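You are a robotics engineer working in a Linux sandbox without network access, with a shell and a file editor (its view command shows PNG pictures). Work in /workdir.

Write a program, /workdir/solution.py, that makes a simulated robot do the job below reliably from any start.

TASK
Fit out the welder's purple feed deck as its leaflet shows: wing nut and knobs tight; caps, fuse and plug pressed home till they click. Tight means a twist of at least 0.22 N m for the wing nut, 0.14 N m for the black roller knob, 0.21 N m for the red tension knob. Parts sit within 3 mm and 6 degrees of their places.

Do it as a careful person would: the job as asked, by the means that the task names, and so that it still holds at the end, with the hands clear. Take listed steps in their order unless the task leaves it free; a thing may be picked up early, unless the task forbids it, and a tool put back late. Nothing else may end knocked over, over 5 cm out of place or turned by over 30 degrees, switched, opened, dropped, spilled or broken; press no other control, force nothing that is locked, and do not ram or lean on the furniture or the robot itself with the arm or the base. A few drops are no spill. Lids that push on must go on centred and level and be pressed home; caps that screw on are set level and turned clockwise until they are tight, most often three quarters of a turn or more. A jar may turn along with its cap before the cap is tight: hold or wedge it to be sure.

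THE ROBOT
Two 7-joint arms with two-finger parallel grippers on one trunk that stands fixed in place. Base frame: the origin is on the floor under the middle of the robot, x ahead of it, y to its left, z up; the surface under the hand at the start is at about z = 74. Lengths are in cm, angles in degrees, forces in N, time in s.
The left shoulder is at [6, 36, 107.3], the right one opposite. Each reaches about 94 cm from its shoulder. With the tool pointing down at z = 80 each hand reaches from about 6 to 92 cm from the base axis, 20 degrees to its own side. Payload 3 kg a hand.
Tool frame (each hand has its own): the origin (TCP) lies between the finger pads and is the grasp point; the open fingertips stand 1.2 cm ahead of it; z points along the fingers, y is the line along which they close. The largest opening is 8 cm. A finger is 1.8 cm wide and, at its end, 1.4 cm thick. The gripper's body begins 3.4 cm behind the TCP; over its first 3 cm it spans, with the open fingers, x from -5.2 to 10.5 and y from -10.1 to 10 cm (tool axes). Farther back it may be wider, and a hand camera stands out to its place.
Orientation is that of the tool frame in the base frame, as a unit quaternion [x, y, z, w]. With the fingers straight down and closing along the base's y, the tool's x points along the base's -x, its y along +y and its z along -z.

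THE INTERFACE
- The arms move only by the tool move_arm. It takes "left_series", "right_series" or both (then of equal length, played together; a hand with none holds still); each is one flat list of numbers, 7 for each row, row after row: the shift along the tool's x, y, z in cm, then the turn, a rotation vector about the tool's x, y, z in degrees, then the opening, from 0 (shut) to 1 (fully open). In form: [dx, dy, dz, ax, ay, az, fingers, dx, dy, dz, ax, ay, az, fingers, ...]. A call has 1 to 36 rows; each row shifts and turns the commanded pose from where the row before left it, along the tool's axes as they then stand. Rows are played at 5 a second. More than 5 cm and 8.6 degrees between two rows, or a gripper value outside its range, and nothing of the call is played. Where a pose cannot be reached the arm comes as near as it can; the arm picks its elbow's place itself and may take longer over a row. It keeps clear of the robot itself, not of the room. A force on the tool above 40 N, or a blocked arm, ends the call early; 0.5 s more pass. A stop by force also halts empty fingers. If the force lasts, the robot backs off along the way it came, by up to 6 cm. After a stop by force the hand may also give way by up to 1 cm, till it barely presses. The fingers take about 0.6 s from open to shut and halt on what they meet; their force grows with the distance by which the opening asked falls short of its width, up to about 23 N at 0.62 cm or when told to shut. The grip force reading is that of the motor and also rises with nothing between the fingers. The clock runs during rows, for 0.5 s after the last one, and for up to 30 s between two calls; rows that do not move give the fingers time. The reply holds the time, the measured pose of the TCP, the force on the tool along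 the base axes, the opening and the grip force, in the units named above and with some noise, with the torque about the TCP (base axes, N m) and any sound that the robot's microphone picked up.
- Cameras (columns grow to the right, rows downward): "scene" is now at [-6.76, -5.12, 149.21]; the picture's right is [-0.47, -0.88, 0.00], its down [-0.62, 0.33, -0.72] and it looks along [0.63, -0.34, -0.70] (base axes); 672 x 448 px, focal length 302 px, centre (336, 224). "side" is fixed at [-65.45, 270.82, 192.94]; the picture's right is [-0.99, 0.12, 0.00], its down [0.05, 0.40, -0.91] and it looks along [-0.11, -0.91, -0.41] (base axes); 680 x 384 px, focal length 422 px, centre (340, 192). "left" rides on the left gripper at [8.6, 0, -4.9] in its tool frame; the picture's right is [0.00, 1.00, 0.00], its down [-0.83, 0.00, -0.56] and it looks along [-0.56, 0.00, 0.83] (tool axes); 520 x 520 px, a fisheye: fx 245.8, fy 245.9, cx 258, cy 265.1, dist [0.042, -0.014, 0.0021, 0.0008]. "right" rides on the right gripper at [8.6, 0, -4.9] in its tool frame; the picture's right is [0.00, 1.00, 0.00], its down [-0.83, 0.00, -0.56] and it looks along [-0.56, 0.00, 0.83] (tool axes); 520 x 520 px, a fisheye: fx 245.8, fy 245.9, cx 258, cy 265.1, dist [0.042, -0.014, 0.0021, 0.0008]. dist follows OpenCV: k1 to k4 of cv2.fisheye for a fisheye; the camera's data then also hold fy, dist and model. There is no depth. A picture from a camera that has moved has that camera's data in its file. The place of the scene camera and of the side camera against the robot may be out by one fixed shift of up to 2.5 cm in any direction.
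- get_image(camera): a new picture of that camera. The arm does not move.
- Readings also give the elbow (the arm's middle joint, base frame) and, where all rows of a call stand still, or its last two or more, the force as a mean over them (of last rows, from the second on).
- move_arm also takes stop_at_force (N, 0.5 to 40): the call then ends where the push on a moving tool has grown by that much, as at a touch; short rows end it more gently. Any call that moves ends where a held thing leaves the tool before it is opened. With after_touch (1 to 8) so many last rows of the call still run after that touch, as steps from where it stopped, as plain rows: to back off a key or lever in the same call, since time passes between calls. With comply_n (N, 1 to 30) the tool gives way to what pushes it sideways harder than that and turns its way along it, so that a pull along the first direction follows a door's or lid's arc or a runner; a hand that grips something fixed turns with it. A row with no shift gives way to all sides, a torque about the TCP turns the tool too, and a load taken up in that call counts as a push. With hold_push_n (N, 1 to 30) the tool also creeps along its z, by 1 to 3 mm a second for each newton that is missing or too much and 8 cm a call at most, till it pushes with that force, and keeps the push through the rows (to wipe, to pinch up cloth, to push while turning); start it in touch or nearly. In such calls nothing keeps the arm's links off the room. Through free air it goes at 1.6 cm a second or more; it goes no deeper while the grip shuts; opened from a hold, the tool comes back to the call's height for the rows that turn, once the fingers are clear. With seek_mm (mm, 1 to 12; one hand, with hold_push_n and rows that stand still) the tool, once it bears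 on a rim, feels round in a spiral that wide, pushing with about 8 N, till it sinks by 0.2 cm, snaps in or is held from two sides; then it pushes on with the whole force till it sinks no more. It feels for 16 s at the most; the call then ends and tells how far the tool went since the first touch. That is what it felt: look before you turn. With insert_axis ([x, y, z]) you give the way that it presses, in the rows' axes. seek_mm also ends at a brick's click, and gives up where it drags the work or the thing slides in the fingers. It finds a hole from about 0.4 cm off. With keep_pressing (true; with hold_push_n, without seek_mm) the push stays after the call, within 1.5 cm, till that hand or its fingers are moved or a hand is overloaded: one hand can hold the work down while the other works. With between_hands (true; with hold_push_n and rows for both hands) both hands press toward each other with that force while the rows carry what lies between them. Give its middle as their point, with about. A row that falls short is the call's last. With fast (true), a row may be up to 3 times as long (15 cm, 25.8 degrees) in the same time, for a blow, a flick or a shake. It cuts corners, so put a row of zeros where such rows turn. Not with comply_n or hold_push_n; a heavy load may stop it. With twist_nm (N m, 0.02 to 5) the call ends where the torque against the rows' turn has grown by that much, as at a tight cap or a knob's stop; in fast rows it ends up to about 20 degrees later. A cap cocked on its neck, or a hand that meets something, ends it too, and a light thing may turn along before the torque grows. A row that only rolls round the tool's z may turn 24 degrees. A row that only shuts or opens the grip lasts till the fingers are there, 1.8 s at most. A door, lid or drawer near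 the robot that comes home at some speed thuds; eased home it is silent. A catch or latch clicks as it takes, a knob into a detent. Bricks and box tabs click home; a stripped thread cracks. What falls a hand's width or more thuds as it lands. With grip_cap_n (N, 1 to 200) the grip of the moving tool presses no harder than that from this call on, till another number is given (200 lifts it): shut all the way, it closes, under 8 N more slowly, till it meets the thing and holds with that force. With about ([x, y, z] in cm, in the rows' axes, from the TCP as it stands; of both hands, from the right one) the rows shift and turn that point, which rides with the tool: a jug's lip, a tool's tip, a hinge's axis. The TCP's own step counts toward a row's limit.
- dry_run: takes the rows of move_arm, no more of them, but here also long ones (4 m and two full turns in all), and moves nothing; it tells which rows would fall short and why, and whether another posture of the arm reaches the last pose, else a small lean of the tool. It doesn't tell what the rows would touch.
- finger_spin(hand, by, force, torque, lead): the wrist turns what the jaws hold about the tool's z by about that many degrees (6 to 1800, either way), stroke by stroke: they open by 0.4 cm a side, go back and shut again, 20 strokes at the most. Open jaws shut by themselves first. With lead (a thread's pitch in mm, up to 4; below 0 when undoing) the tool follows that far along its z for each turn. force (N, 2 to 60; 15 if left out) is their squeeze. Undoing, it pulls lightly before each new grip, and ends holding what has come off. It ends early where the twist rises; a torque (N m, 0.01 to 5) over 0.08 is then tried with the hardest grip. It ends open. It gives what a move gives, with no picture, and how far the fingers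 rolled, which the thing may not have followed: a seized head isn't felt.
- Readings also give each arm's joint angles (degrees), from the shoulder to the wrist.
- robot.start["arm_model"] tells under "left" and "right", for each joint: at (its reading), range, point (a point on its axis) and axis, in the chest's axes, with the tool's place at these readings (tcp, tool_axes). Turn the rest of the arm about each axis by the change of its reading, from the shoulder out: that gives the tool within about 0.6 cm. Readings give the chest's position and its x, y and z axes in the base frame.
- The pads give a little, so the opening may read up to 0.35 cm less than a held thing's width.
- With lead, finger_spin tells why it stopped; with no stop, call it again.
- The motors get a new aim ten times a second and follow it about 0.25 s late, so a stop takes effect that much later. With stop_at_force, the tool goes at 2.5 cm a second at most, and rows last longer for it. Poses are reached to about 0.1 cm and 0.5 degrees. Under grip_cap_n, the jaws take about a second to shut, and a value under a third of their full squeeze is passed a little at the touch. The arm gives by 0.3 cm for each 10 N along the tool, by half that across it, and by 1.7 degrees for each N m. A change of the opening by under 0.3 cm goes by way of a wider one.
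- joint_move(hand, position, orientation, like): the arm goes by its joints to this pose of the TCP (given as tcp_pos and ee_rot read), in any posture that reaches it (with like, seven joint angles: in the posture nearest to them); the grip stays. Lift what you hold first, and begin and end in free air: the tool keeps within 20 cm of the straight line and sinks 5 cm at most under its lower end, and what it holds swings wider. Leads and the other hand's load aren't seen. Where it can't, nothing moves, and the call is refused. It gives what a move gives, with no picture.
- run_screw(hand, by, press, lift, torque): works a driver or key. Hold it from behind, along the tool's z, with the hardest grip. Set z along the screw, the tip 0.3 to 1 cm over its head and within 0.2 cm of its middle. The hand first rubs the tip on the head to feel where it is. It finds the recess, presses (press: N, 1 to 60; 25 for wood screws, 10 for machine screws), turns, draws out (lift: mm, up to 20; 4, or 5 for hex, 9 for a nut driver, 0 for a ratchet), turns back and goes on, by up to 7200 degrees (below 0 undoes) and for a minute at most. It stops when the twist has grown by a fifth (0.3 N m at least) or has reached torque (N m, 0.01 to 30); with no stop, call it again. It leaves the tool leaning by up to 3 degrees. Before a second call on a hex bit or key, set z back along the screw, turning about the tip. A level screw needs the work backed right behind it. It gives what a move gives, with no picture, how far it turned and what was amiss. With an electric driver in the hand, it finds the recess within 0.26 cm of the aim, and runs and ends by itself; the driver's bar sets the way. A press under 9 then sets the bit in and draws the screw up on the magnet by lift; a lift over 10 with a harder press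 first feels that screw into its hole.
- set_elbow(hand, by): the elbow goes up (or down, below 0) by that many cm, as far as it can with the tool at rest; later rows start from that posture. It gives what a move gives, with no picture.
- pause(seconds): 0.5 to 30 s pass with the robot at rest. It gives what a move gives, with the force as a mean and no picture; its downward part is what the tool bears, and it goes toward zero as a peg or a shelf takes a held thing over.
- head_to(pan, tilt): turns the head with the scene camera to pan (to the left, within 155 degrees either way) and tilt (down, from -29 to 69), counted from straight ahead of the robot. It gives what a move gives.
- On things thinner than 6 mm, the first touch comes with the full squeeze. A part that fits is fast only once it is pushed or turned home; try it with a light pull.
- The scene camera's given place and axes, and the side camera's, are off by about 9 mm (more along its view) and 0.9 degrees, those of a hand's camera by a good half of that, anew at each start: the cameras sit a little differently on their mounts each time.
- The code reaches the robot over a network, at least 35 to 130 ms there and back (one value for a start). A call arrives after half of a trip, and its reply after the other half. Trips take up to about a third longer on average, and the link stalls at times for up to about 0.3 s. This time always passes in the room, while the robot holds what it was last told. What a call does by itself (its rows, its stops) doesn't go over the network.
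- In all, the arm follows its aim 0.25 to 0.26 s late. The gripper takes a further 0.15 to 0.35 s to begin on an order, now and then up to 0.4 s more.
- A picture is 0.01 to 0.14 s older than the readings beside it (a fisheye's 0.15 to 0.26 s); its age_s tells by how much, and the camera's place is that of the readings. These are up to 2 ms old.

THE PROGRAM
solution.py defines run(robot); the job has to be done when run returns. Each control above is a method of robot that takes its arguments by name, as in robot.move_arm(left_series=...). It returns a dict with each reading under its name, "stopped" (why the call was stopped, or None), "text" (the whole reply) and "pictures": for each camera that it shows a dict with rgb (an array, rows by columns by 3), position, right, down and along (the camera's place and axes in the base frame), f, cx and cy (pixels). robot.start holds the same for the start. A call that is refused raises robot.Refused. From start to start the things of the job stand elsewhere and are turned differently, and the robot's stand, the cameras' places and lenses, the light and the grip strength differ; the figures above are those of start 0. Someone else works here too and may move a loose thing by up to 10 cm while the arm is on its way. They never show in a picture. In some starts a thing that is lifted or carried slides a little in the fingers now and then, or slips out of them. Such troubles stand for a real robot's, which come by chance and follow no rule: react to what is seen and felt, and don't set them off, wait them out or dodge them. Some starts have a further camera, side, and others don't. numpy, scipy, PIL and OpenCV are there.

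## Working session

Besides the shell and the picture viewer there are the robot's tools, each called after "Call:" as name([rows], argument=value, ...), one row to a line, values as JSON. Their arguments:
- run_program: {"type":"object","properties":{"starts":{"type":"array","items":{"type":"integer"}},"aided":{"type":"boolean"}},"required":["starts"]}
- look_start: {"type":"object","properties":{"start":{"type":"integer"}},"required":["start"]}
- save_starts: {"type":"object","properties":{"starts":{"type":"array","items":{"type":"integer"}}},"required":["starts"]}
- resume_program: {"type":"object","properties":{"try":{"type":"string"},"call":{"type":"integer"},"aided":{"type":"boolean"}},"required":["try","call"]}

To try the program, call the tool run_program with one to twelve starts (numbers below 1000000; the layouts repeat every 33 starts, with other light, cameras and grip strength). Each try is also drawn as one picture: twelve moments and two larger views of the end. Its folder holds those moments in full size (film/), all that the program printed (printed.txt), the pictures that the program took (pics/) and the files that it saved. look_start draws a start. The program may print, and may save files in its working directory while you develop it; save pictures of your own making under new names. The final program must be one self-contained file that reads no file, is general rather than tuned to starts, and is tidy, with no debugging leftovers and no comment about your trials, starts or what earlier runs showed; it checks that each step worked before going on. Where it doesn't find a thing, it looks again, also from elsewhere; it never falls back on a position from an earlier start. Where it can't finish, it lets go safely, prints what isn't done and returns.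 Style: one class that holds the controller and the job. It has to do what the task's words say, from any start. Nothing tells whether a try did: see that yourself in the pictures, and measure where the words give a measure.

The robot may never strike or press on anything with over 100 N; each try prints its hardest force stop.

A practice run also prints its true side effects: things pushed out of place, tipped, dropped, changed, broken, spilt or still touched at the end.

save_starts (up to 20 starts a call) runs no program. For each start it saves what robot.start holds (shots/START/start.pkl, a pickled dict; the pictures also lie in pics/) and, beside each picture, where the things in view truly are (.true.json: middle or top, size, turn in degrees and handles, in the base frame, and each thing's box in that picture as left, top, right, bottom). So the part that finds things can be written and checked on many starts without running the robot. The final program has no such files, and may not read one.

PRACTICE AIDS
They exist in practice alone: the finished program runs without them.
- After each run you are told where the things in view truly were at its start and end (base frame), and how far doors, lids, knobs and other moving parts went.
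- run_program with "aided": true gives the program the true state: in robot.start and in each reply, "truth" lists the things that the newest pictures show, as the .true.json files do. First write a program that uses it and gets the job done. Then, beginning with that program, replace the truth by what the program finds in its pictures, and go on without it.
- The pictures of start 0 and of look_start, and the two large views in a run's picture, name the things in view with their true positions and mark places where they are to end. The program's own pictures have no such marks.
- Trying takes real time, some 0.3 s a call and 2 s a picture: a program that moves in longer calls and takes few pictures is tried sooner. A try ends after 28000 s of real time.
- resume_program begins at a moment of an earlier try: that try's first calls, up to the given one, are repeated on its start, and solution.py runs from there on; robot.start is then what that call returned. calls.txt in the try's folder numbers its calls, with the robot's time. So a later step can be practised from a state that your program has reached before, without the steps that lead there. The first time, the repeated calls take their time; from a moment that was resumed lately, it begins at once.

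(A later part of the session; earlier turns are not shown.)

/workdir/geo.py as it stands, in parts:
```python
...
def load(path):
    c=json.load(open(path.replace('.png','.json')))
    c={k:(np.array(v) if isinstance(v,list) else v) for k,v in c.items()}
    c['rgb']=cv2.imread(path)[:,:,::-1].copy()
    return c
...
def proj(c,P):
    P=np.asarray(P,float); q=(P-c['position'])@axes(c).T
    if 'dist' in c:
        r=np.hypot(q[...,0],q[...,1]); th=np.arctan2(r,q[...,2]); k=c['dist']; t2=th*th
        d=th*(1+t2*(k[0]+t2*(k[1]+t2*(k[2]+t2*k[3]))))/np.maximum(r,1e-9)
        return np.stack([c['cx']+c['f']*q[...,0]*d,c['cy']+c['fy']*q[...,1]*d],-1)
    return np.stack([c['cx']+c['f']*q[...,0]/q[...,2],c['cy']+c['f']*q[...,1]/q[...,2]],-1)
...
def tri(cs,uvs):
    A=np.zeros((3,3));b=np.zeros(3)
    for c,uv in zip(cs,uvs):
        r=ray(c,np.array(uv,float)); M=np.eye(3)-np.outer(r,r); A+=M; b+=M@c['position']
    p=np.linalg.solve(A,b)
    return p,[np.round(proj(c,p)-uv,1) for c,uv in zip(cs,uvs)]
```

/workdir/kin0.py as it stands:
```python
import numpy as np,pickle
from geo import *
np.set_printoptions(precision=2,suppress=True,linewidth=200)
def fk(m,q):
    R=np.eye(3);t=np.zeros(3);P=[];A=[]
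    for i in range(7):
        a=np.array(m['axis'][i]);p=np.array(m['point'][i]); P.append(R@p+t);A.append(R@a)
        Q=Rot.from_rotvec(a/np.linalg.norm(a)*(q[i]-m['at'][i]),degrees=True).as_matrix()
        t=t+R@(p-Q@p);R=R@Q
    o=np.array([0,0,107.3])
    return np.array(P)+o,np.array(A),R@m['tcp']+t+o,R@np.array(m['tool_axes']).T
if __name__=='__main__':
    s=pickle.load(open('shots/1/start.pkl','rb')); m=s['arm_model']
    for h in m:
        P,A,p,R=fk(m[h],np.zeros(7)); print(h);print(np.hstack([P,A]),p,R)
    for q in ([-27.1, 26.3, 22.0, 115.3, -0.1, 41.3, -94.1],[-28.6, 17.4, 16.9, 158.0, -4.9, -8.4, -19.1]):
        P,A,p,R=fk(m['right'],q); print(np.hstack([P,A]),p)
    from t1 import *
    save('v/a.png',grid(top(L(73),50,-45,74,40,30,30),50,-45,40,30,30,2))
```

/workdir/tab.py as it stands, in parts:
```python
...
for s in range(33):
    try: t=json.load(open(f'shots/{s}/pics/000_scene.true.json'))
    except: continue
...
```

View /workdir/v/a.png

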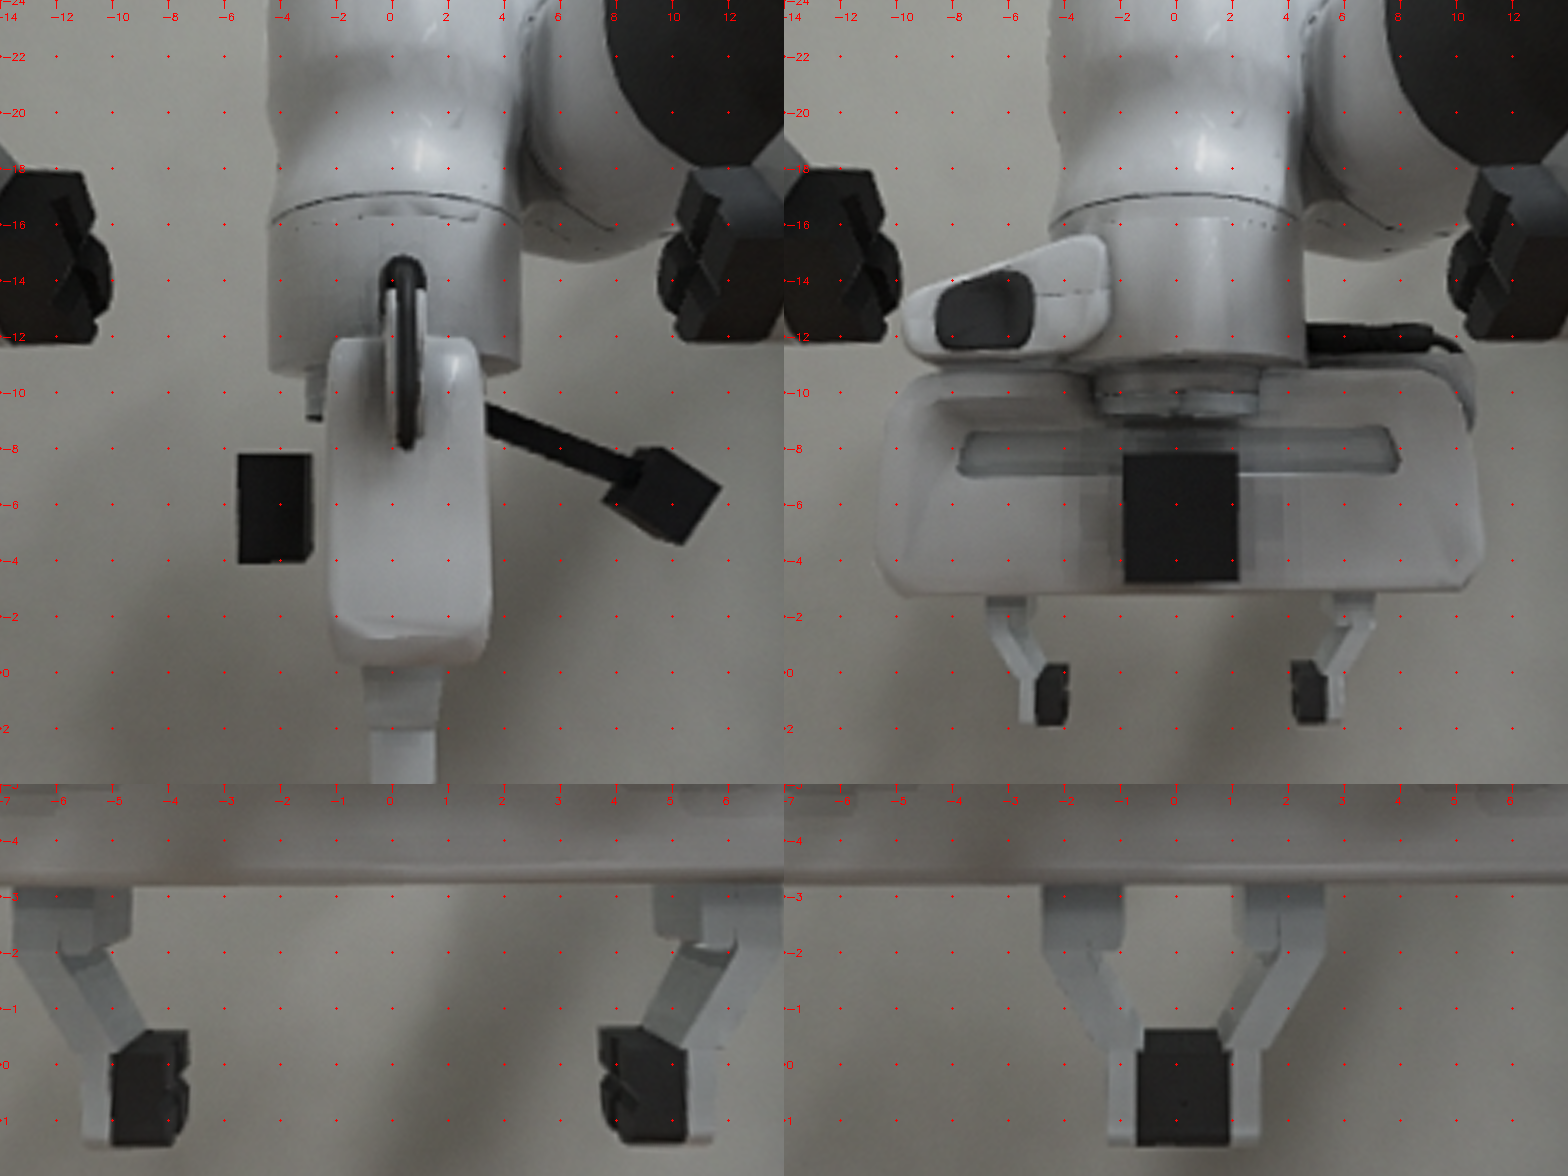

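```bash
cd /workdir; mkdir -p src; cat > src/10_geometry.py <<'E'
import itertools

import cv2
import numpy as np
from scipy import ndimage
from scipy.optimize import linear_sum_assignment
from scipy.spatial.transform import Rotation

# Lengths are in cm, angles in degrees, forces in N. A pose is a 4 x 4 matrix.

UP = np.array([0.0, 0.0, 1.0])


def unit(v):
    v = np.asarray(v, float)
    return v / np.maximum(np.linalg.norm(v, axis=-1, keepdims=True), 1e-12)


def shift(x=0.0, y=0.0, z=0.0):
    pose = np.eye(4)
    pose[:3, 3] = x, y, z
    return pose


def turn(x=0.0, y=0.0, z=0.0):
    """Pose that turns by a rotation vector."""
    pose = np.eye(4)
    pose[:3, :3] = cv2.Rodrigues(np.radians([float(x), float(y), float(z)]))[0]
    return pose


def nudge(six):
    return shift(*six[:3]) @ turn(*six[3:])


def inverse(pose):
    out = np.eye(4)
    out[:3, :3] = pose[:3, :3].T
    out[:3, 3] = -pose[:3, :3].T @ pose[:3, 3]
    return out


def carry(pose, points):
    return np.asarray(points, float) @ pose[:3, :3].T + pose[:3, 3]


def rotation_vector(pose):
    return Rotation.from_matrix(pose[:3, :3]).as_rotvec(degrees=True)


def blend(a, b, share):
    """Pose on the straight way from a to b."""
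    pose = a @ turn(*(share * rotation_vector(inverse(a) @ b)))
    pose[:3, 3] += share * (b[:3, 3] - a[:3, 3])
    return pose


def gap(a, b):
    """Distance and angle between two poses."""
    return np.linalg.norm(a[:3, 3] - b[:3, 3]), np.linalg.norm(rotation_vector(inverse(a) @ b))


def yaw_of(pose):
    return np.degrees(np.arctan2(pose[1, 0], pose[0, 0]))


def tilt_of(pose):
    return np.degrees(np.arccos(np.clip(pose[2, 2], -1, 1)))


def wrap(angle, period=360.0):
    return (angle + period / 2) % period - period / 2


# ---- Fisheye camera. A view holds a picture, its lens and the camera's pose. ----

def lens_factor(lens, theta):
    k, square = lens["dist"], theta * theta
    return 1 + square * (k[0] + square * (k[1] + square * (k[2] + square * k[3])))


def project(lens, camera, points):
    q = carry(inverse(camera), points)
    radius = np.maximum(np.hypot(q[..., 0], q[..., 1]), 1e-9)
    theta = np.arctan2(radius, q[..., 2])
    scale = theta * lens_factor(lens, np.minimum(theta, 1.6)) / radius
    return q[..., :2] * scale[..., None] * lens["focal"] + lens["centre"]


def rays(lens, camera, pixels):
    flat = (np.asarray(pixels, float) - lens["centre"]) / lens["focal"]
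    radius = np.maximum(np.linalg.norm(flat, axis=-1), 1e-9)
    theta = radius
    for _ in range(6):
        theta = radius / lens_factor(lens, theta)
    local = np.concatenate([flat * (np.sin(theta) / radius)[..., None], np.cos(theta)[..., None]], -1)
    return local @ camera[:3, :3].T


def sample(image, pixels):
    """Interpolated values of an image at an array of pixel places."""
    flat = np.asarray(pixels, np.float32).reshape(-1, 2)
    padded = np.zeros((len(flat) // 256 + 1, 256, 2), np.float32)
    padded.reshape(-1, 2)[:len(flat)] = flat
    values = cv2.remap(image, padded, None, cv2.INTER_LINEAR)
    return values.reshape(-1, *image.shape[2:])[:len(flat)].reshape(*np.shape(pixels)[:-1], *image.shape[2:])


# ---- Shapes. A thing is a list of solids: convex outlines drawn up along their own z. ----

def circle(radius, x=0.0, y=0.0):
    angles = np.arange(24) * np.pi / 12
    return np.c_[x + radius * np.cos(angles), y + radius * np.sin(angles)]


def rectangle(length, width, x=0.0, y=0.0):
    return np.array([[1, 1], [-1, 1], [-1, -1], [1, -1]]) * [length / 2, width / 2] + [x, y]


def is_round(outline):
    return len(outline) == 24


def side_planes(outline):
    along = unit(np.roll(outline, -1, 0) - outline)
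    normals = np.c_[along[:, 1], -along[:, 0], np.zeros(len(outline))]
    return normals, (normals[:, :2] * outline).sum(1)


def line_samples(a, b, spacing):
    a, b = np.asarray(a, float), np.asarray(b, float)
    count = max(1, int(np.linalg.norm(b - a) / spacing))
    shares = (np.arange(count)[:, None] + 0.75) / (count + 0.5)
    return np.c_[a + shares * (b - a), np.tile(unit(b - a), (count, 1))]


def loop_samples(outline, z, spacing):
    if is_round(outline):
        centre = outline.mean(0)
        radius = np.linalg.norm(outline[0] - centre)
        angles = np.linspace(0, 2 * np.pi, max(12, int(2 * np.pi * radius / spacing)), endpoint=False)
        cos, sin = np.cos(angles), np.sin(angles)
        return np.c_[centre[0] + radius * cos, centre[1] + radius * sin, 0 * cos + z, -sin, cos, 0 * cos]
    return np.vstack([line_samples([*a, z], [*b, z], spacing) for a, b in zip(outline, np.roll(outline, -1, 0))])


def solid(outline, low, high, holes=(), frame=np.eye(4), drawn="top foot sides", spacing=0.15):
    """A prism with through holes; drawn names the edges that a picture shows."""
    outline = np.asarray(outline, float)
    edges = [np.zeros((0, 6))]
    if "top" in drawn:
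        edges += [loop_samples(loop, high, spacing) for loop in (outline, *holes)]
    if "foot" in drawn:
        edges.append(loop_samples(outline, low, spacing))
    if "sides" in drawn and not is_round(outline):
        edges += [line_samples([*corner, low], [*corner, high], spacing) for corner in outline]
    edges = np.vstack(edges)
    normals, offsets = side_planes(outline)
    corners = np.vstack([np.c_[outline, np.full(len(outline), z)] for z in (low, high)])
    return {"outline": outline, "low": low, "high": high, "frame": frame, "back": inverse(frame), "spacing": spacing,
            "planes": (np.vstack([normals, UP, -UP]), np.r_[offsets, high, -low]),
            "holes": [side_planes(hole) for hole in holes], "corners": carry(frame, corners),
            "flanks": "sides" in drawn and is_round(outline),
            "edges": np.c_[carry(frame, edges[:, :3]), edges[:, 3:] @ frame[:3, :3].T]}


def crossing(planes, eye, directions, margin):
    """Where rays from the eye enter and leave a convex region, in lengths of their directions."""
    normals, offsets = planes
    rate = directions @ normals.T
    reach = (offsets + margin - normals @ eye) / np.where(np.abs(rate) < 1e-9, 1e-9, rate)
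    return np.where(rate <= -1e-9, reach, -np.inf).max(1), np.where(rate > -1e-9, reach, np.inf).min(1)


def hidden(solids, pose, eye, points, margin=-0.015):
    """Which points the thing at this pose hides from the eye."""
    result = np.zeros(len(points), bool)
    back = inverse(pose)
    for piece in solids:
        local = piece["back"] @ back
        origin = carry(local, eye)
        directions = carry(local, points) - origin
        enter, leave = crossing(piece["planes"], origin, directions, margin)
        enter, leave = np.maximum(enter, 0), np.minimum(leave, 1)
        blocked = enter < leave
        for hole in piece["holes"]:
            hole_in, hole_out = crossing(hole, origin, directions, -margin)
            blocked &= ~((hole_in <= enter) & (hole_out >= leave))
        result |= blocked
    return result


def visible_edges(solids, pose, eye):
    """Points and tangents, in the thing's own frame, of the edges that the eye sees."""
    local_eye = carry(inverse(pose), eye)
    edges = [piece["edges"] for piece in solids]
    for piece in solids:
        if piece["flanks"]:
            centre = piece["outline"].mean(0)
            radius = np.linalg.norm(piece["outline"][0] - centre)
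            toward = carry(piece["back"], local_eye)[:2] - centre
            if np.linalg.norm(toward) > 1.05 * radius:
                spread = np.arccos(radius / np.linalg.norm(toward))
                for angle in np.arctan2(toward[1], toward[0]) + np.array([spread, -spread]):
                    foot = centre + radius * np.array([np.cos(angle), np.sin(angle)])
                    ends = carry(piece["frame"], [[*foot, piece["low"]], [*foot, piece["high"]]])
                    edges.append(line_samples(*ends, piece["spacing"]))
    edges = np.vstack(edges)
    return edges[~hidden(solids, np.eye(4), local_eye, edges[:, :3])]


def clearance(solids, pose, points):
    """Distance of each point from the thing; negative inside it, a little short near corners."""
    back = inverse(pose)
    nearest = np.full(len(points), np.inf)
    for piece in solids:
        normals, offsets = piece["planes"]
        out = carry(piece["back"] @ back, points) @ normals.T - offsets
        side, ends = out[:, :-2].max(1), out[:, -2:].max(1)
        nearest = np.minimum(nearest, np.where((side > 0) & (ends > 0), np.hypot(side, ends), np.maximum(side, ends)))
    return nearest
E
cat > dev.py <<'E'
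"""offline helpers"""
import json,glob
exec(open('/workdir/src/10_geometry.py').read())
np.set_printoptions(precision=3,suppress=True,linewidth=200)
def loadv(path,x=np.zeros(6)):
    c=json.load(open(path.replace('.png','.json')))
    cam=np.eye(4); A=np.array([c['right'],c['down'],c['along']]).T; u,_,vt=np.linalg.svd(A); cam[:3,:3]=u@vt; cam[:3,3]=c['position']
    rgb=cv2.imread(path)[:,:,::-1].copy()
    return dict(rgb=rgb,nominal=cam,camera=cam@nudge(x),lens=dict(dist=c['dist'],focal=np.array([c['f'],c['fy']]),centre=np.array([c['cx'],c['cy']])),
                soft=cv2.GaussianBlur(rgb.astype(np.float32),(0,0),.6),path=path)
def overlay(v,items,centre,half,S,col=(0,255,255),rot=True):
    c=project(v['lens'],v['camera'],np.array(centre,float)); n=int(2*half*S)
    M=np.array([[S,0,n/2-S*c[0]],[0,S,n/2-S*c[1]]]); 
    if rot: M=np.array([[-S,0,n/2+S*c[0]],[0,-S,n/2+S*c[1]]])
    im=cv2.warpAffine(v['rgb'],M,(n,n),flags=cv2.INTER_CUBIC)
    for sol,pose in items:
        e=visible_edges(sol,pose,v['camera'][:3,3]); uv=project(v['lens'],v['camera'],carry(pose,e[:,:3]))@M[:,:2].T+M[:,2]
        for p in uv: cv2.circle(im,(int(p[0]*16),int(p[1]*16)),12,col,-1,cv2.LINE_AA,4)
    return im
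def save(p,im): cv2.imwrite(p,im[:,:,::-1] if im.ndim==3 else im)
def tile(ims,cols):
    ims=list(ims)
    while len(ims)%cols: ims.append(ims[0]*0)
    return np.vstack([np.hstack(ims[i:i+cols]) for i in range(0,len(ims),cols)])
def measure(v,P,Tn,reach):
    uv=project(v['lens'],v['camera'],P); t=unit(project(v['lens'],v['camera'],P+.01*Tn)-uv); n=np.c_[t[:,1],-t[:,0]]
    s=np.arange(-reach-1,reach+1.01,.25)
    pr=sum(sample(v['soft'],uv[:,None]+s[None,:,None]*n[:,None]+k*t[:,None]) for k in(-1,0,1))/3
    g=np.linalg.norm(pr[:,4:]-pr[:,:-4],axis=2); s=s[2:-2]
    pk=(g[:,1:-1]>=g[:,:-2])&(g[:,1:-1]>g[:,2:]); sc=np.where(pk,np.sqrt(g[:,1:-1])*np.exp(-.5*(s[1:-1]/(.6*reach))**2),0)
    i=sc.argmax(1)+1; a=np.arange(len(i)); g0,g1,g2=g[a,i-1],g[a,i],g[a,i+1]
    d=s[i]+.25*np.clip(.5*(g0-g2)/np.minimum(g0-2*g1+g2,-1e-6),-1,1)
    ok=(sc.max(1)>0)&(g1>5)&(np.linalg.norm(uv-v['lens']['centre'],axis=1)<265)&(uv>3).all(1)&(uv<516).all(1)&((uv[:,1]<335)|((abs(uv[:,0]-258)<65)&(uv[:,1]<440)))
    return uv+d[:,None]*n,n,np.where(ok,np.minimum(g1/20,1),0)
def shapefit(views,build,par,free,x,camfree=False,reaches=(4,3,2,2,1.5,1.5)):
    """build(par)->(solids,pose). Edge points follow a parameter by finite difference."""
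    par=dict(par); x=x.copy()
    for reach in reaches:
        sol,pose=build(par); J=[];r=[];W=[]
        alts=[]
        for k in free:
            q=dict(par); q[k]+=1e-5; alts.append(build(q))
        for v in views:
            v['camera']=v['nominal']@nudge(x); eye=v['camera'][:3,3]
            e=visible_edges(sol,pose,eye); P=carry(pose,e[:,:3]); tgt,n,w=measure(v,P,e[:,3:]@pose[:3,:3].T,reach)
            uv=project(v['lens'],v['camera'],P); cols=[]
            from scipy.spatial import cKDTree
            for s2,p2 in alts:
                P2=carry(p2,visible_edges(s2,p2,eye)[:,:3]); d,i=cKDTree(P2).query(P); P2=np.where((d<1e-3)[:,None],P2[i],P)
                cols.append(((project(v['lens'],v['camera'],P2)-uv)*n).sum(1)/1e-5)
            if camfree:
                for k in range(6):
                    y=x.copy(); y[k]+=1e-3; cols.append(((project(v['lens'],v['nominal']@nudge(y),P)-uv)*n).sum(1)/1e-3)
            J.append(np.array(cols).T); r.append(((tgt-uv)*n).sum(1)); W.append(w)
        J=np.vstack(J);r=np.concatenate(r);W=np.concatenate(W); d=np.zeros(J.shape[1])
        for _ in range(6):
            w=W/(1+((r-J@d)/(.25*reach))**2); H=J.T@(J*w[:,None])+np.eye(len(d))*5; d=np.linalg.solve(H,J.T@(w*r))
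        for k,dd in zip(free,d): par[k]+=dd
        if camfree: x+=d[-6:]
    res=(r-J@d)[W>0]; print('n',len(res),'res',np.percentile(abs(res),[50,75,90]),'x',x)
    print({k:round(float(par[k]),3) for k in free})
    for v in views: v['camera']=v['nominal']@nudge(x)
    return par,x
E
cat > t3.py <<'E'
from dev import *
x=np.load('runs_006_start1.npy')
fs=sorted(glob.glob('runs/006_start1/pics/*_right.png'))[1:24]
V=[loadv(f,x) for f in fs]
def build(p):
    g=type('o',(),p); s=dict(spacing=.3)
    sol=[solid(rectangle(g.L,g.W),0,g.zt,drawn='top',spacing=.5),
      solid(rectangle(g.pl,g.pw,g.px,g.py),g.zt,g.zp,holes=[rectangle(g.sl,g.sw,g.sx,g.sy1),rectangle(g.sl,g.sw,g.sx,g.sy2)],**s),
      solid(rectangle(g.bl,g.bw,g.bx,g.by),g.zt,g.zb,holes=[rectangle(g.fl,g.fw,g.fx,g.fy),circle(g.hr,g.hx,g.hy1),circle(g.hr,g.hx,g.hy2)],**s),
      solid(circle(g.br,g.spx,g.spy),g.zt,g.z1),solid(circle(g.sr,g.spx,g.spy),g.z1,g.z2,drawn='top sides',**s),solid(circle(g.tr,g.spx,g.spy),g.z2,g.z3,drawn='top sides'),
      solid(circle(g.pr,g.vx,g.vy),g.zp,g.vz,drawn='top sides'),solid(circle(g.ur,g.ux,g.uy),g.zp,g.uz,drawn='top sides'),
      solid(circle(g.dr,g.dx,g.dy),g.zp,g.dz1,drawn='top sides'),solid(rectangle(g.dq,g.dq,g.dx,g.dy),g.dz1,g.dz2,drawn='top sides'),solid(circle(g.dt,g.dx,g.dy),g.dz2,g.dz3,drawn='top sides')]
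    sol+=[solid(circle(g.scr,a*g.scx,b*g.scy),g.zt,g.scz,drawn='top') for a in(-1,1) for b in(-1,0,1)]
    return sol,shift(g.X,g.Y,74)@turn(z=g.yaw)
par=dict(X=64.7,Y=-16,yaw=0,L=16.4,W=28.4,zt=4,pl=8.2,pw=13.2,px=.5,py=-7.35,zp=5,sl=1.4,sw=2.1,sx=.25,sy1=-3.5,sy2=-11.4,bl=3,bw=11.2,bx=-6.4,by=-7.45,zb=5.4,fl=1.3,fw=1.7,fx=-6.4,fy=-3.75,hr=.25,hx=-6.4,hy1=-9.4,hy2=-11.3,
 br=1.4,spx=.3,spy=8.5,z1=5.6,sr=.7,z2=12,tr=.4,z3=13.2,pr=.5,vx=2.8,vy=-2.5,vz=6.9,ur=.35,ux=2.8,uy=-12.5,uz=6.9,dr=.9,dx=-1.25,dy=-7.5,dz1=5.6,dq=1,dz2=6.8,dt=.3,dz3=7.8,scr=.27,scx=7.4,scy=13.4,scz=4.05)
import geo,t1
f=lambda k,x,y:(519-(x-520*(k%3)),449-(y-390*(k//3)))
C=[t1.L(n) for n in (42,44,46,49,51,54)]
print(geo.tri([C[k] for k in (0,1,2,3,4)],[f(0,274,177),f(1,818,185),f(2,1335,146),f(3,289,535),f(4,978,501)]))
p=geo.tri([C[k] for k in (0,1,2,3,4)],[f(0,274,177),f(1,818,185),f(2,1335,146),f(3,289,535),f(4,978,501)])[0]; par['spx']=p[0]-64.7; par['spy']=p[1]+16
par,x=shapefit(V,build,par,list(par),x,True)
import pickle; pickle.dump((par,x),open('deck.pkl','wb'))
sol,pose=build(par)
save('v/a.png',tile([overlay(V[i],[(sol,pose)],[64,-22,79],150,3) for i in (8,10)]+[overlay(V[i],[(sol,pose)],[65,-7,82],90,5) for i in (15,17)],2))
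E
time python3 t3.py
```

```text
(array([65.15 , -7.702, 86.949]), [array([ 1.4, -1. ]), array([-0.4,  1.1]), array([ 0.6, -0.7]), array([ 0.4, -0.6]), array([-1. ,  1.1])])
n 17634 res [0.26  0.5   0.842] x [ 0.356  0.476  0.481 -0.12  -0.116  0.145]
{'X': 64.657, 'Y': -15.952, 'yaw': 0.016, 'L': 16.384, 'W': 28.375, 'zt': 3.984, 'pl': 8.184, 'pw': 13.204, 'px': 0.51, 'py': -7.411, 'zp': 5.158, 'sl': 1.378, 'sw': 2.067, 'sx': 0.31, 'sy1': -3.59, 'sy2': -11.405, 'bl': 2.961, 'bw': 11.386, 'bx': -6.382, 'by': -7.502, 'zb': 5.375, 'fl': 1.281, 'fw': 1.691, 'fx': -6.392, 'fy': -3.787, 'hr': 0.224, 'hx': -6.39, 'hy1': -9.444, 'hy2': -11.342, 'br': 1.477, 'spx': 0.505, 'spy': 8.196, 'z1': 5.759, 'sr': 0.731, 'z2': 12.105, 'tr': 0.382, 'z3': 13.067, 'pr': 0.49, 'vx': 2.81, 'vy': -2.504, 'vz': 6.97, 'ur': 0.39, 'ux': 2.823, 'uy': -12.51, 'uz': 6.829, 'dr': 0.897, 'dx': -1.182, 'dy': -7.501, 'dz1': 5.895, 'dq': 1.002, 'dz2': 7.008, 'dt': 0.257, 'dz3': 7.758, 'scr': 0.274, 'scx': 7.398, 'scy': 13.395, 'scz': 4.005}
real	0m48.271s
user	0m48.763s
sys	0m0.325s
```

View /workdir/v/a.png

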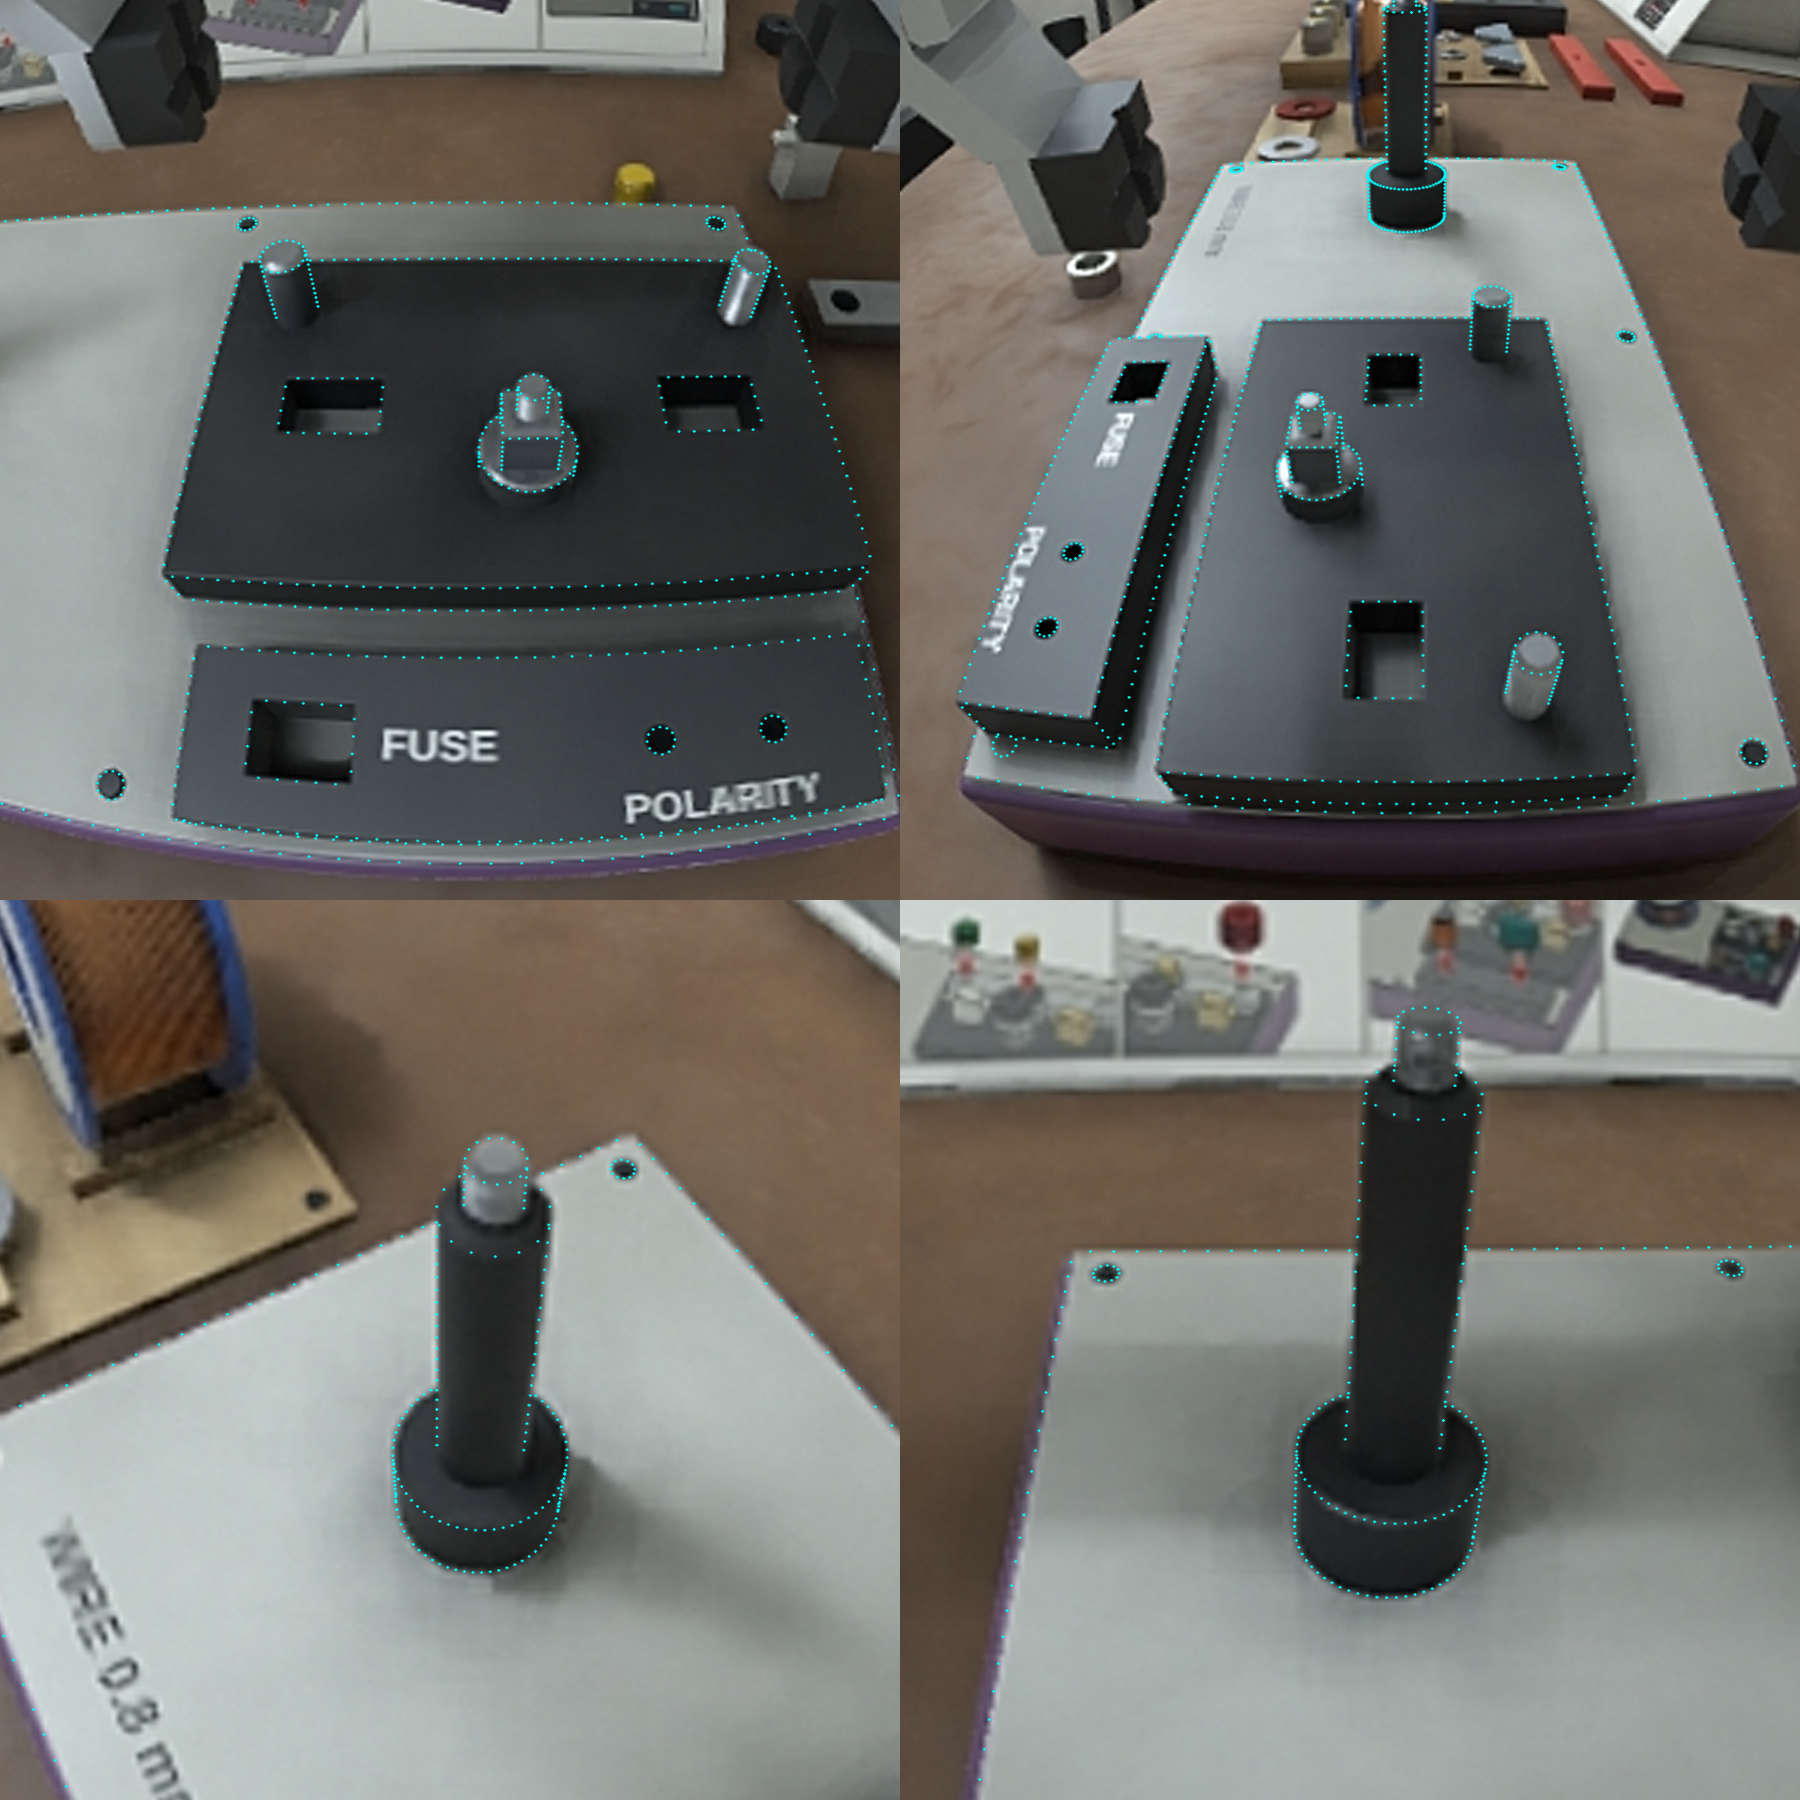

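```bash
cd /workdir; cat > t4.py <<'E'
from kin0 import *
import re
s=pickle.load(open('shots/1/start.pkl','rb')); m=s['arm_model']['right']
Q=[];
for l in open('runs/006_start1/printed.txt'):
    if l.startswith('go right'): Q.append(np.array(eval(re.findall(r'\[[^\]]*\]',l)[3])))
def track(q,p1,R1,wr=1):
    _,_,p0,R0=fk(m,q); rv=Rot.from_matrix(R0.T@R1).as_rotvec(); n=20; q=q.copy()
    for k in range(1,n+1):
        p=p0+(p1-p0)*k/n; R=R0@Rot.from_rotvec(rv*k/n).as_matrix()
        for _ in range(2):
            P,A,pp,RR=fk(m,q); J=np.vstack([np.cross(A,pp-P).T/100,A.T]); e=np.r_[(p-pp)/100,Rot.from_matrix(R@RR.T).as_rotvec()]
            q+=np.degrees(np.linalg.pinv(J)@e)
    return q
for a,b in zip(Q,Q[1:]):
    _,_,p,R=fk(m,b); q=track(a,p,R); print(b,np.round(q-b,1),fk(m,q)[0][3]-fk(m,b)[0][3])
E
python3 t4.py
```

```text
[ 10.7  61.   11.3  36.1   0.5 114.6  19.3] [-0.1 -0.3  0.1  0.6 -0.1 -0.3  0. ] [-0.04 -0.05  0.17]
[  9.5  11.4  12.3 121.2  -2.9  47.9  23.8] [-0.3  0.   0.3 -0.  -0.1  0.   0.1] [ 0.01 -0.03 -0.  ]
[  1.8  16.5  15.4 112.6  -8.8  54.9 -38.3] [-0.2  0.   0.2 -0.  -0.1  0.   0. ] [ 0.01 -0.03 -0.  ]
[ 12.5  28.   16.   94.2 -29.8  73.1 -50. ] [ 0. -0. -0.  0.  0. -0. -0.] [-0.  0.  0.]
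[ 22.2  20.1   1.5 106.9   4.   53.5  81.1] [-0.4  0.   0.5  0.  -0.2 -0.   0.1] [ 0.03 -0.07 -0.  ]
[ 12.   18.2   1.9 111.   30.6  49.1  83.6] [ 0. -0. -0. -0.  0.  0. -0.] [-0.  0. -0.]
[ 17.2  25.3  -4.1 113.6   2.3  41.3  71.8] [ 0.  0. -0. -0.  0.  0. -0.] [-0.  0. -0.]
[ 4.8 52.1  7.5 68.8 -0.4 87.8 11.3] [-0.1  0.   0.2 -0.  -0.1  0.   0.1] [ 0.01 -0.04 -0.  ]
[  5.7  23.3   6.9 120.5  -8.   30.9  18.6] [ 1.5 -0.1 -1.4  0.   1.1 -0.1 -0.7] [-0.07  0.3   0.01]
[ -6.3  25.9  18.6 114.4 -12.4  41.7 -40.4] [-0.2  0.   0.2 -0.  -0.1  0.   0.1] [ 0.01 -0.04 -0.01]
[-21.2  28.3  30.1 115.9  -4.5  37.7 -80.5] [-0.2  0.1  0.2 -0.  -0.2  0.   0.1] [ 0.01 -0.06 -0.01]
[ 4.8 46.3  7.7 82.6 -0.2 80.1 11.4] [-0.2  0.   0.3 -0.  -0.2  0.   0.1] [ 0.01 -0.06 -0.01]
[ 6.  63.5  6.7 50.9 -0.8 94.4 10.9] [-0.1  0.   0.1 -0.  -0.1  0.   0. ] [ 0.   -0.02 -0.  ]
[ 7.1 40.2  8.  94.2 -0.7 64.5 14.3] [-0.   0.   0.1 -0.  -0.   0.   0. ] [ 0.   -0.01 -0.  ]
[ 3.2 37.6  6.4 98.5 -1.1 62.7  9.7] [-0.1  0.   0.1 -0.  -0.   0.   0. ] [ 0.   -0.02 -0.  ]
[ 6.4 25.3  8.9 94.7  1.  78.4 14.8] [-0.1  0.   0.2  0.  -0.1 -0.   0. ] [ 0.01 -0.03 -0.  ]
[  5.7  23.   19.9 110.1  -5.8  43.4 -32.4] [-0.2  0.   0.2 -0.  -0.1  0.   0.1] [ 0.01 -0.03 -0.  ]
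[17.6 40.7  9.2 79.3  0.3 73.  25.4] [-0.1  0.   0.1  0.  -0.1 -0.   0. ] [ 0.01 -0.02 -0.  ]
[ 31.1  19.3  -2.6 122.8 -25.5  21.4  51.3] [-0.1 -0.   0.1 -0.  -0.1  0.   0. ] [ 0.01 -0.01 -0.  ]
[35.9 28.8 -5.5 97.7 -4.6 53.8 93.5] [-0. -0.  0. -0. -0.  0.  0.] [ 0. -0.  0.]
[ 29.6  70.6  11.7  25.8   4.4 103.5  43.9] [-0.5 -2.9 -0.2  5.4  0.3 -2.4 -0.2] [ 0.   -0.35  1.63]
[ 39.5  31.4   4.6 102.6 -16.5  39.2  55.7] [   7.3   84.5   -1.8 -152.     5.3   66.3  -13.8] [ -0.97   2.92 -43.88]
[ 19.   33.6  21.8 100.7 -13.7  42.9 -13.7] [-0.1  0.   0.2 -0.  -0.1  0.   0.1] [ 0.03 -0.03 -0.01]
[ 12.6  37.6  28.   95.9 -16.   47.6 -44.5] [-0.1  0.   0.1 -0.  -0.1  0.   0.1] [ 0.02 -0.02 -0.01]
[ 23.9  12.5  15.8 121.8  -4.8  46.1  43.2] [-0.2  0.   0.2 -0.  -0.1  0.   0. ] [ 0.02 -0.02 -0.  ]
[ 20.2  13.5  13.6 129.7  -5.   37.2  37.1] [-0.  0.  0. -0. -0.  0.  0.] [ 0. -0. -0.]
[ 16.5  37.3  13.9 108.8   0.9  51.5  28.2] [-0.2  0.   0.2  0.  -0.2 -0.   0.1] [ 0.03 -0.05 -0.01]
[ 45.   26.3 -12.7 134.7 -27.1   7.3  60.8] [ 0.1  0.  -0.1  0.   0.2 -0.  -0.1] [-0.02  0.02 -0.  ]
[  8.7  28.7  20.7 132.6 -28.7  11.4   3.6] [-0.3  0.1  0.2 -0.  -0.4  0.1  0.3] [ 0.04 -0.07 -0.02]
[ 13.4  13.8  20.4 129.5  -7.7  37.5  39.8] [-0.6  0.1  0.6 -0.  -0.3  0.   0.2] [ 0.05 -0.07 -0.01]
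[-10.3  -3.8   0.7 152.1  -0.6  31.8  -9.4] [-0.5 -0.   0.5  0.   0.1 -0.  -0. ] [ 0.    0.02 -0.  ]
[ -8.9  24.5   0.3 131.3  -4.3  43.1  -4.7] [-0.1  0.   0.1 -0.  -0.   0.   0. ] [-0.   -0.01 -0.  ]
[-24.7  17.6  13.4 158.1   1.8 -10.5 -14.2] [ 0.1 -0.  -0.2  0.  -0.5  0.   0.4] [-0.  0.  0.]
[-28.6  17.4  16.9 158.   -4.9  -8.4 -19.1] [-0.   0.   0.1  0.   0.4 -0.  -0.3] [0.   0.01 0.  ]
[-34.   -3.3  24.5 152.    2.6  31.2 -11.8] [ 0.8  0.  -0.8  0.  -0.1 -0.   0.1] [-0.   -0.03  0.  ]
[  5.   21.5  44.1 125.5 -23.1  41.3  64.8] [-1.2  0.5  1.2 -0.1 -0.9  0.2  0.6] [ 0.24 -0.22 -0.09]
[  5.7  46.4  40.2 106.9 -20.2  51.8  54.3] [ 0.3 -0.2 -0.4  0.   0.4 -0.1 -0.3] [-0.08  0.11  0.07]
[ 28.6  28.6  18.1 126.3 -54.7  24.   94. ] [-1.   0.2  1.  -0.1 -0.7  0.4  0.4] [ 0.19 -0.18 -0.05]
[  9.7  34.5  34.1 126.2 -52.6  20.5  36.2] [ 0.4 -0.2 -0.4  0.1  0.5 -0.2 -0.3] [-0.09  0.11  0.05]
[  8.   20.8  41.  124.9 -20.9  40.9  63.3] [-1.2  0.4  1.2 -0.1 -0.9  0.2  0.6] [ 0.22 -0.2  -0.08]
[-16.8  -2.5  33.3 150.6   2.8  31.3  14. ] [-2.5 -0.1  2.5 -0.   0.3  0.  -0.2] [-0.02  0.07 -0.  ]
[-17.3  28.9  29.2 129.8 -14.9  44.8  23.8] [ 3.4 -0.9 -3.2  0.1  2.5 -0.4 -1.8] [-0.16  0.93  0.22]
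[ 27.9  19.2 -22.3 147.5 -76.1  -5.3  84.6] [ 2.4  0.2 -2.2  0.6  2.7 -0.7 -2.2] [-0.13  0.44 -0.01]
[-31.4  23.   35.1 149.5 -51.1   6.3   1.2] [-0.2  0.1  0.1 -0.  -0.3  0.1  0.2] [ 0.01 -0.05 -0.02]
[-53.5  -5.6  70.8 150.7  10.9  31.4   7.9] [ 2.1  0.5 -2.2  0.  -1.  -0.1  0.7] [ 0.09 -0.3   0.03]
```

```bash
cd /workdir; cat > t5.py <<'E'
from dev import *
import pickle
ims=[]
for s in range(33):
    t=json.load(open(f'shots/{s}/pics/000_scene.true.json'))['things']; sp=[q for q in t if 'blue' in q['name']][0]['centre']
    import geo
    c=geo.load(f'shots/{s}/pics/000_right.png')
    im=geo.top(c,sp[0]+2,sp[1]-25,74,84,70,3.7); cv2.putText(im,str(s),(3,14),0,.5,(255,255,0),1); ims.append(im)
save('v/a.png',tile(ims[:30],6))
E
python3 t5.py
```

```text
(no output)
```

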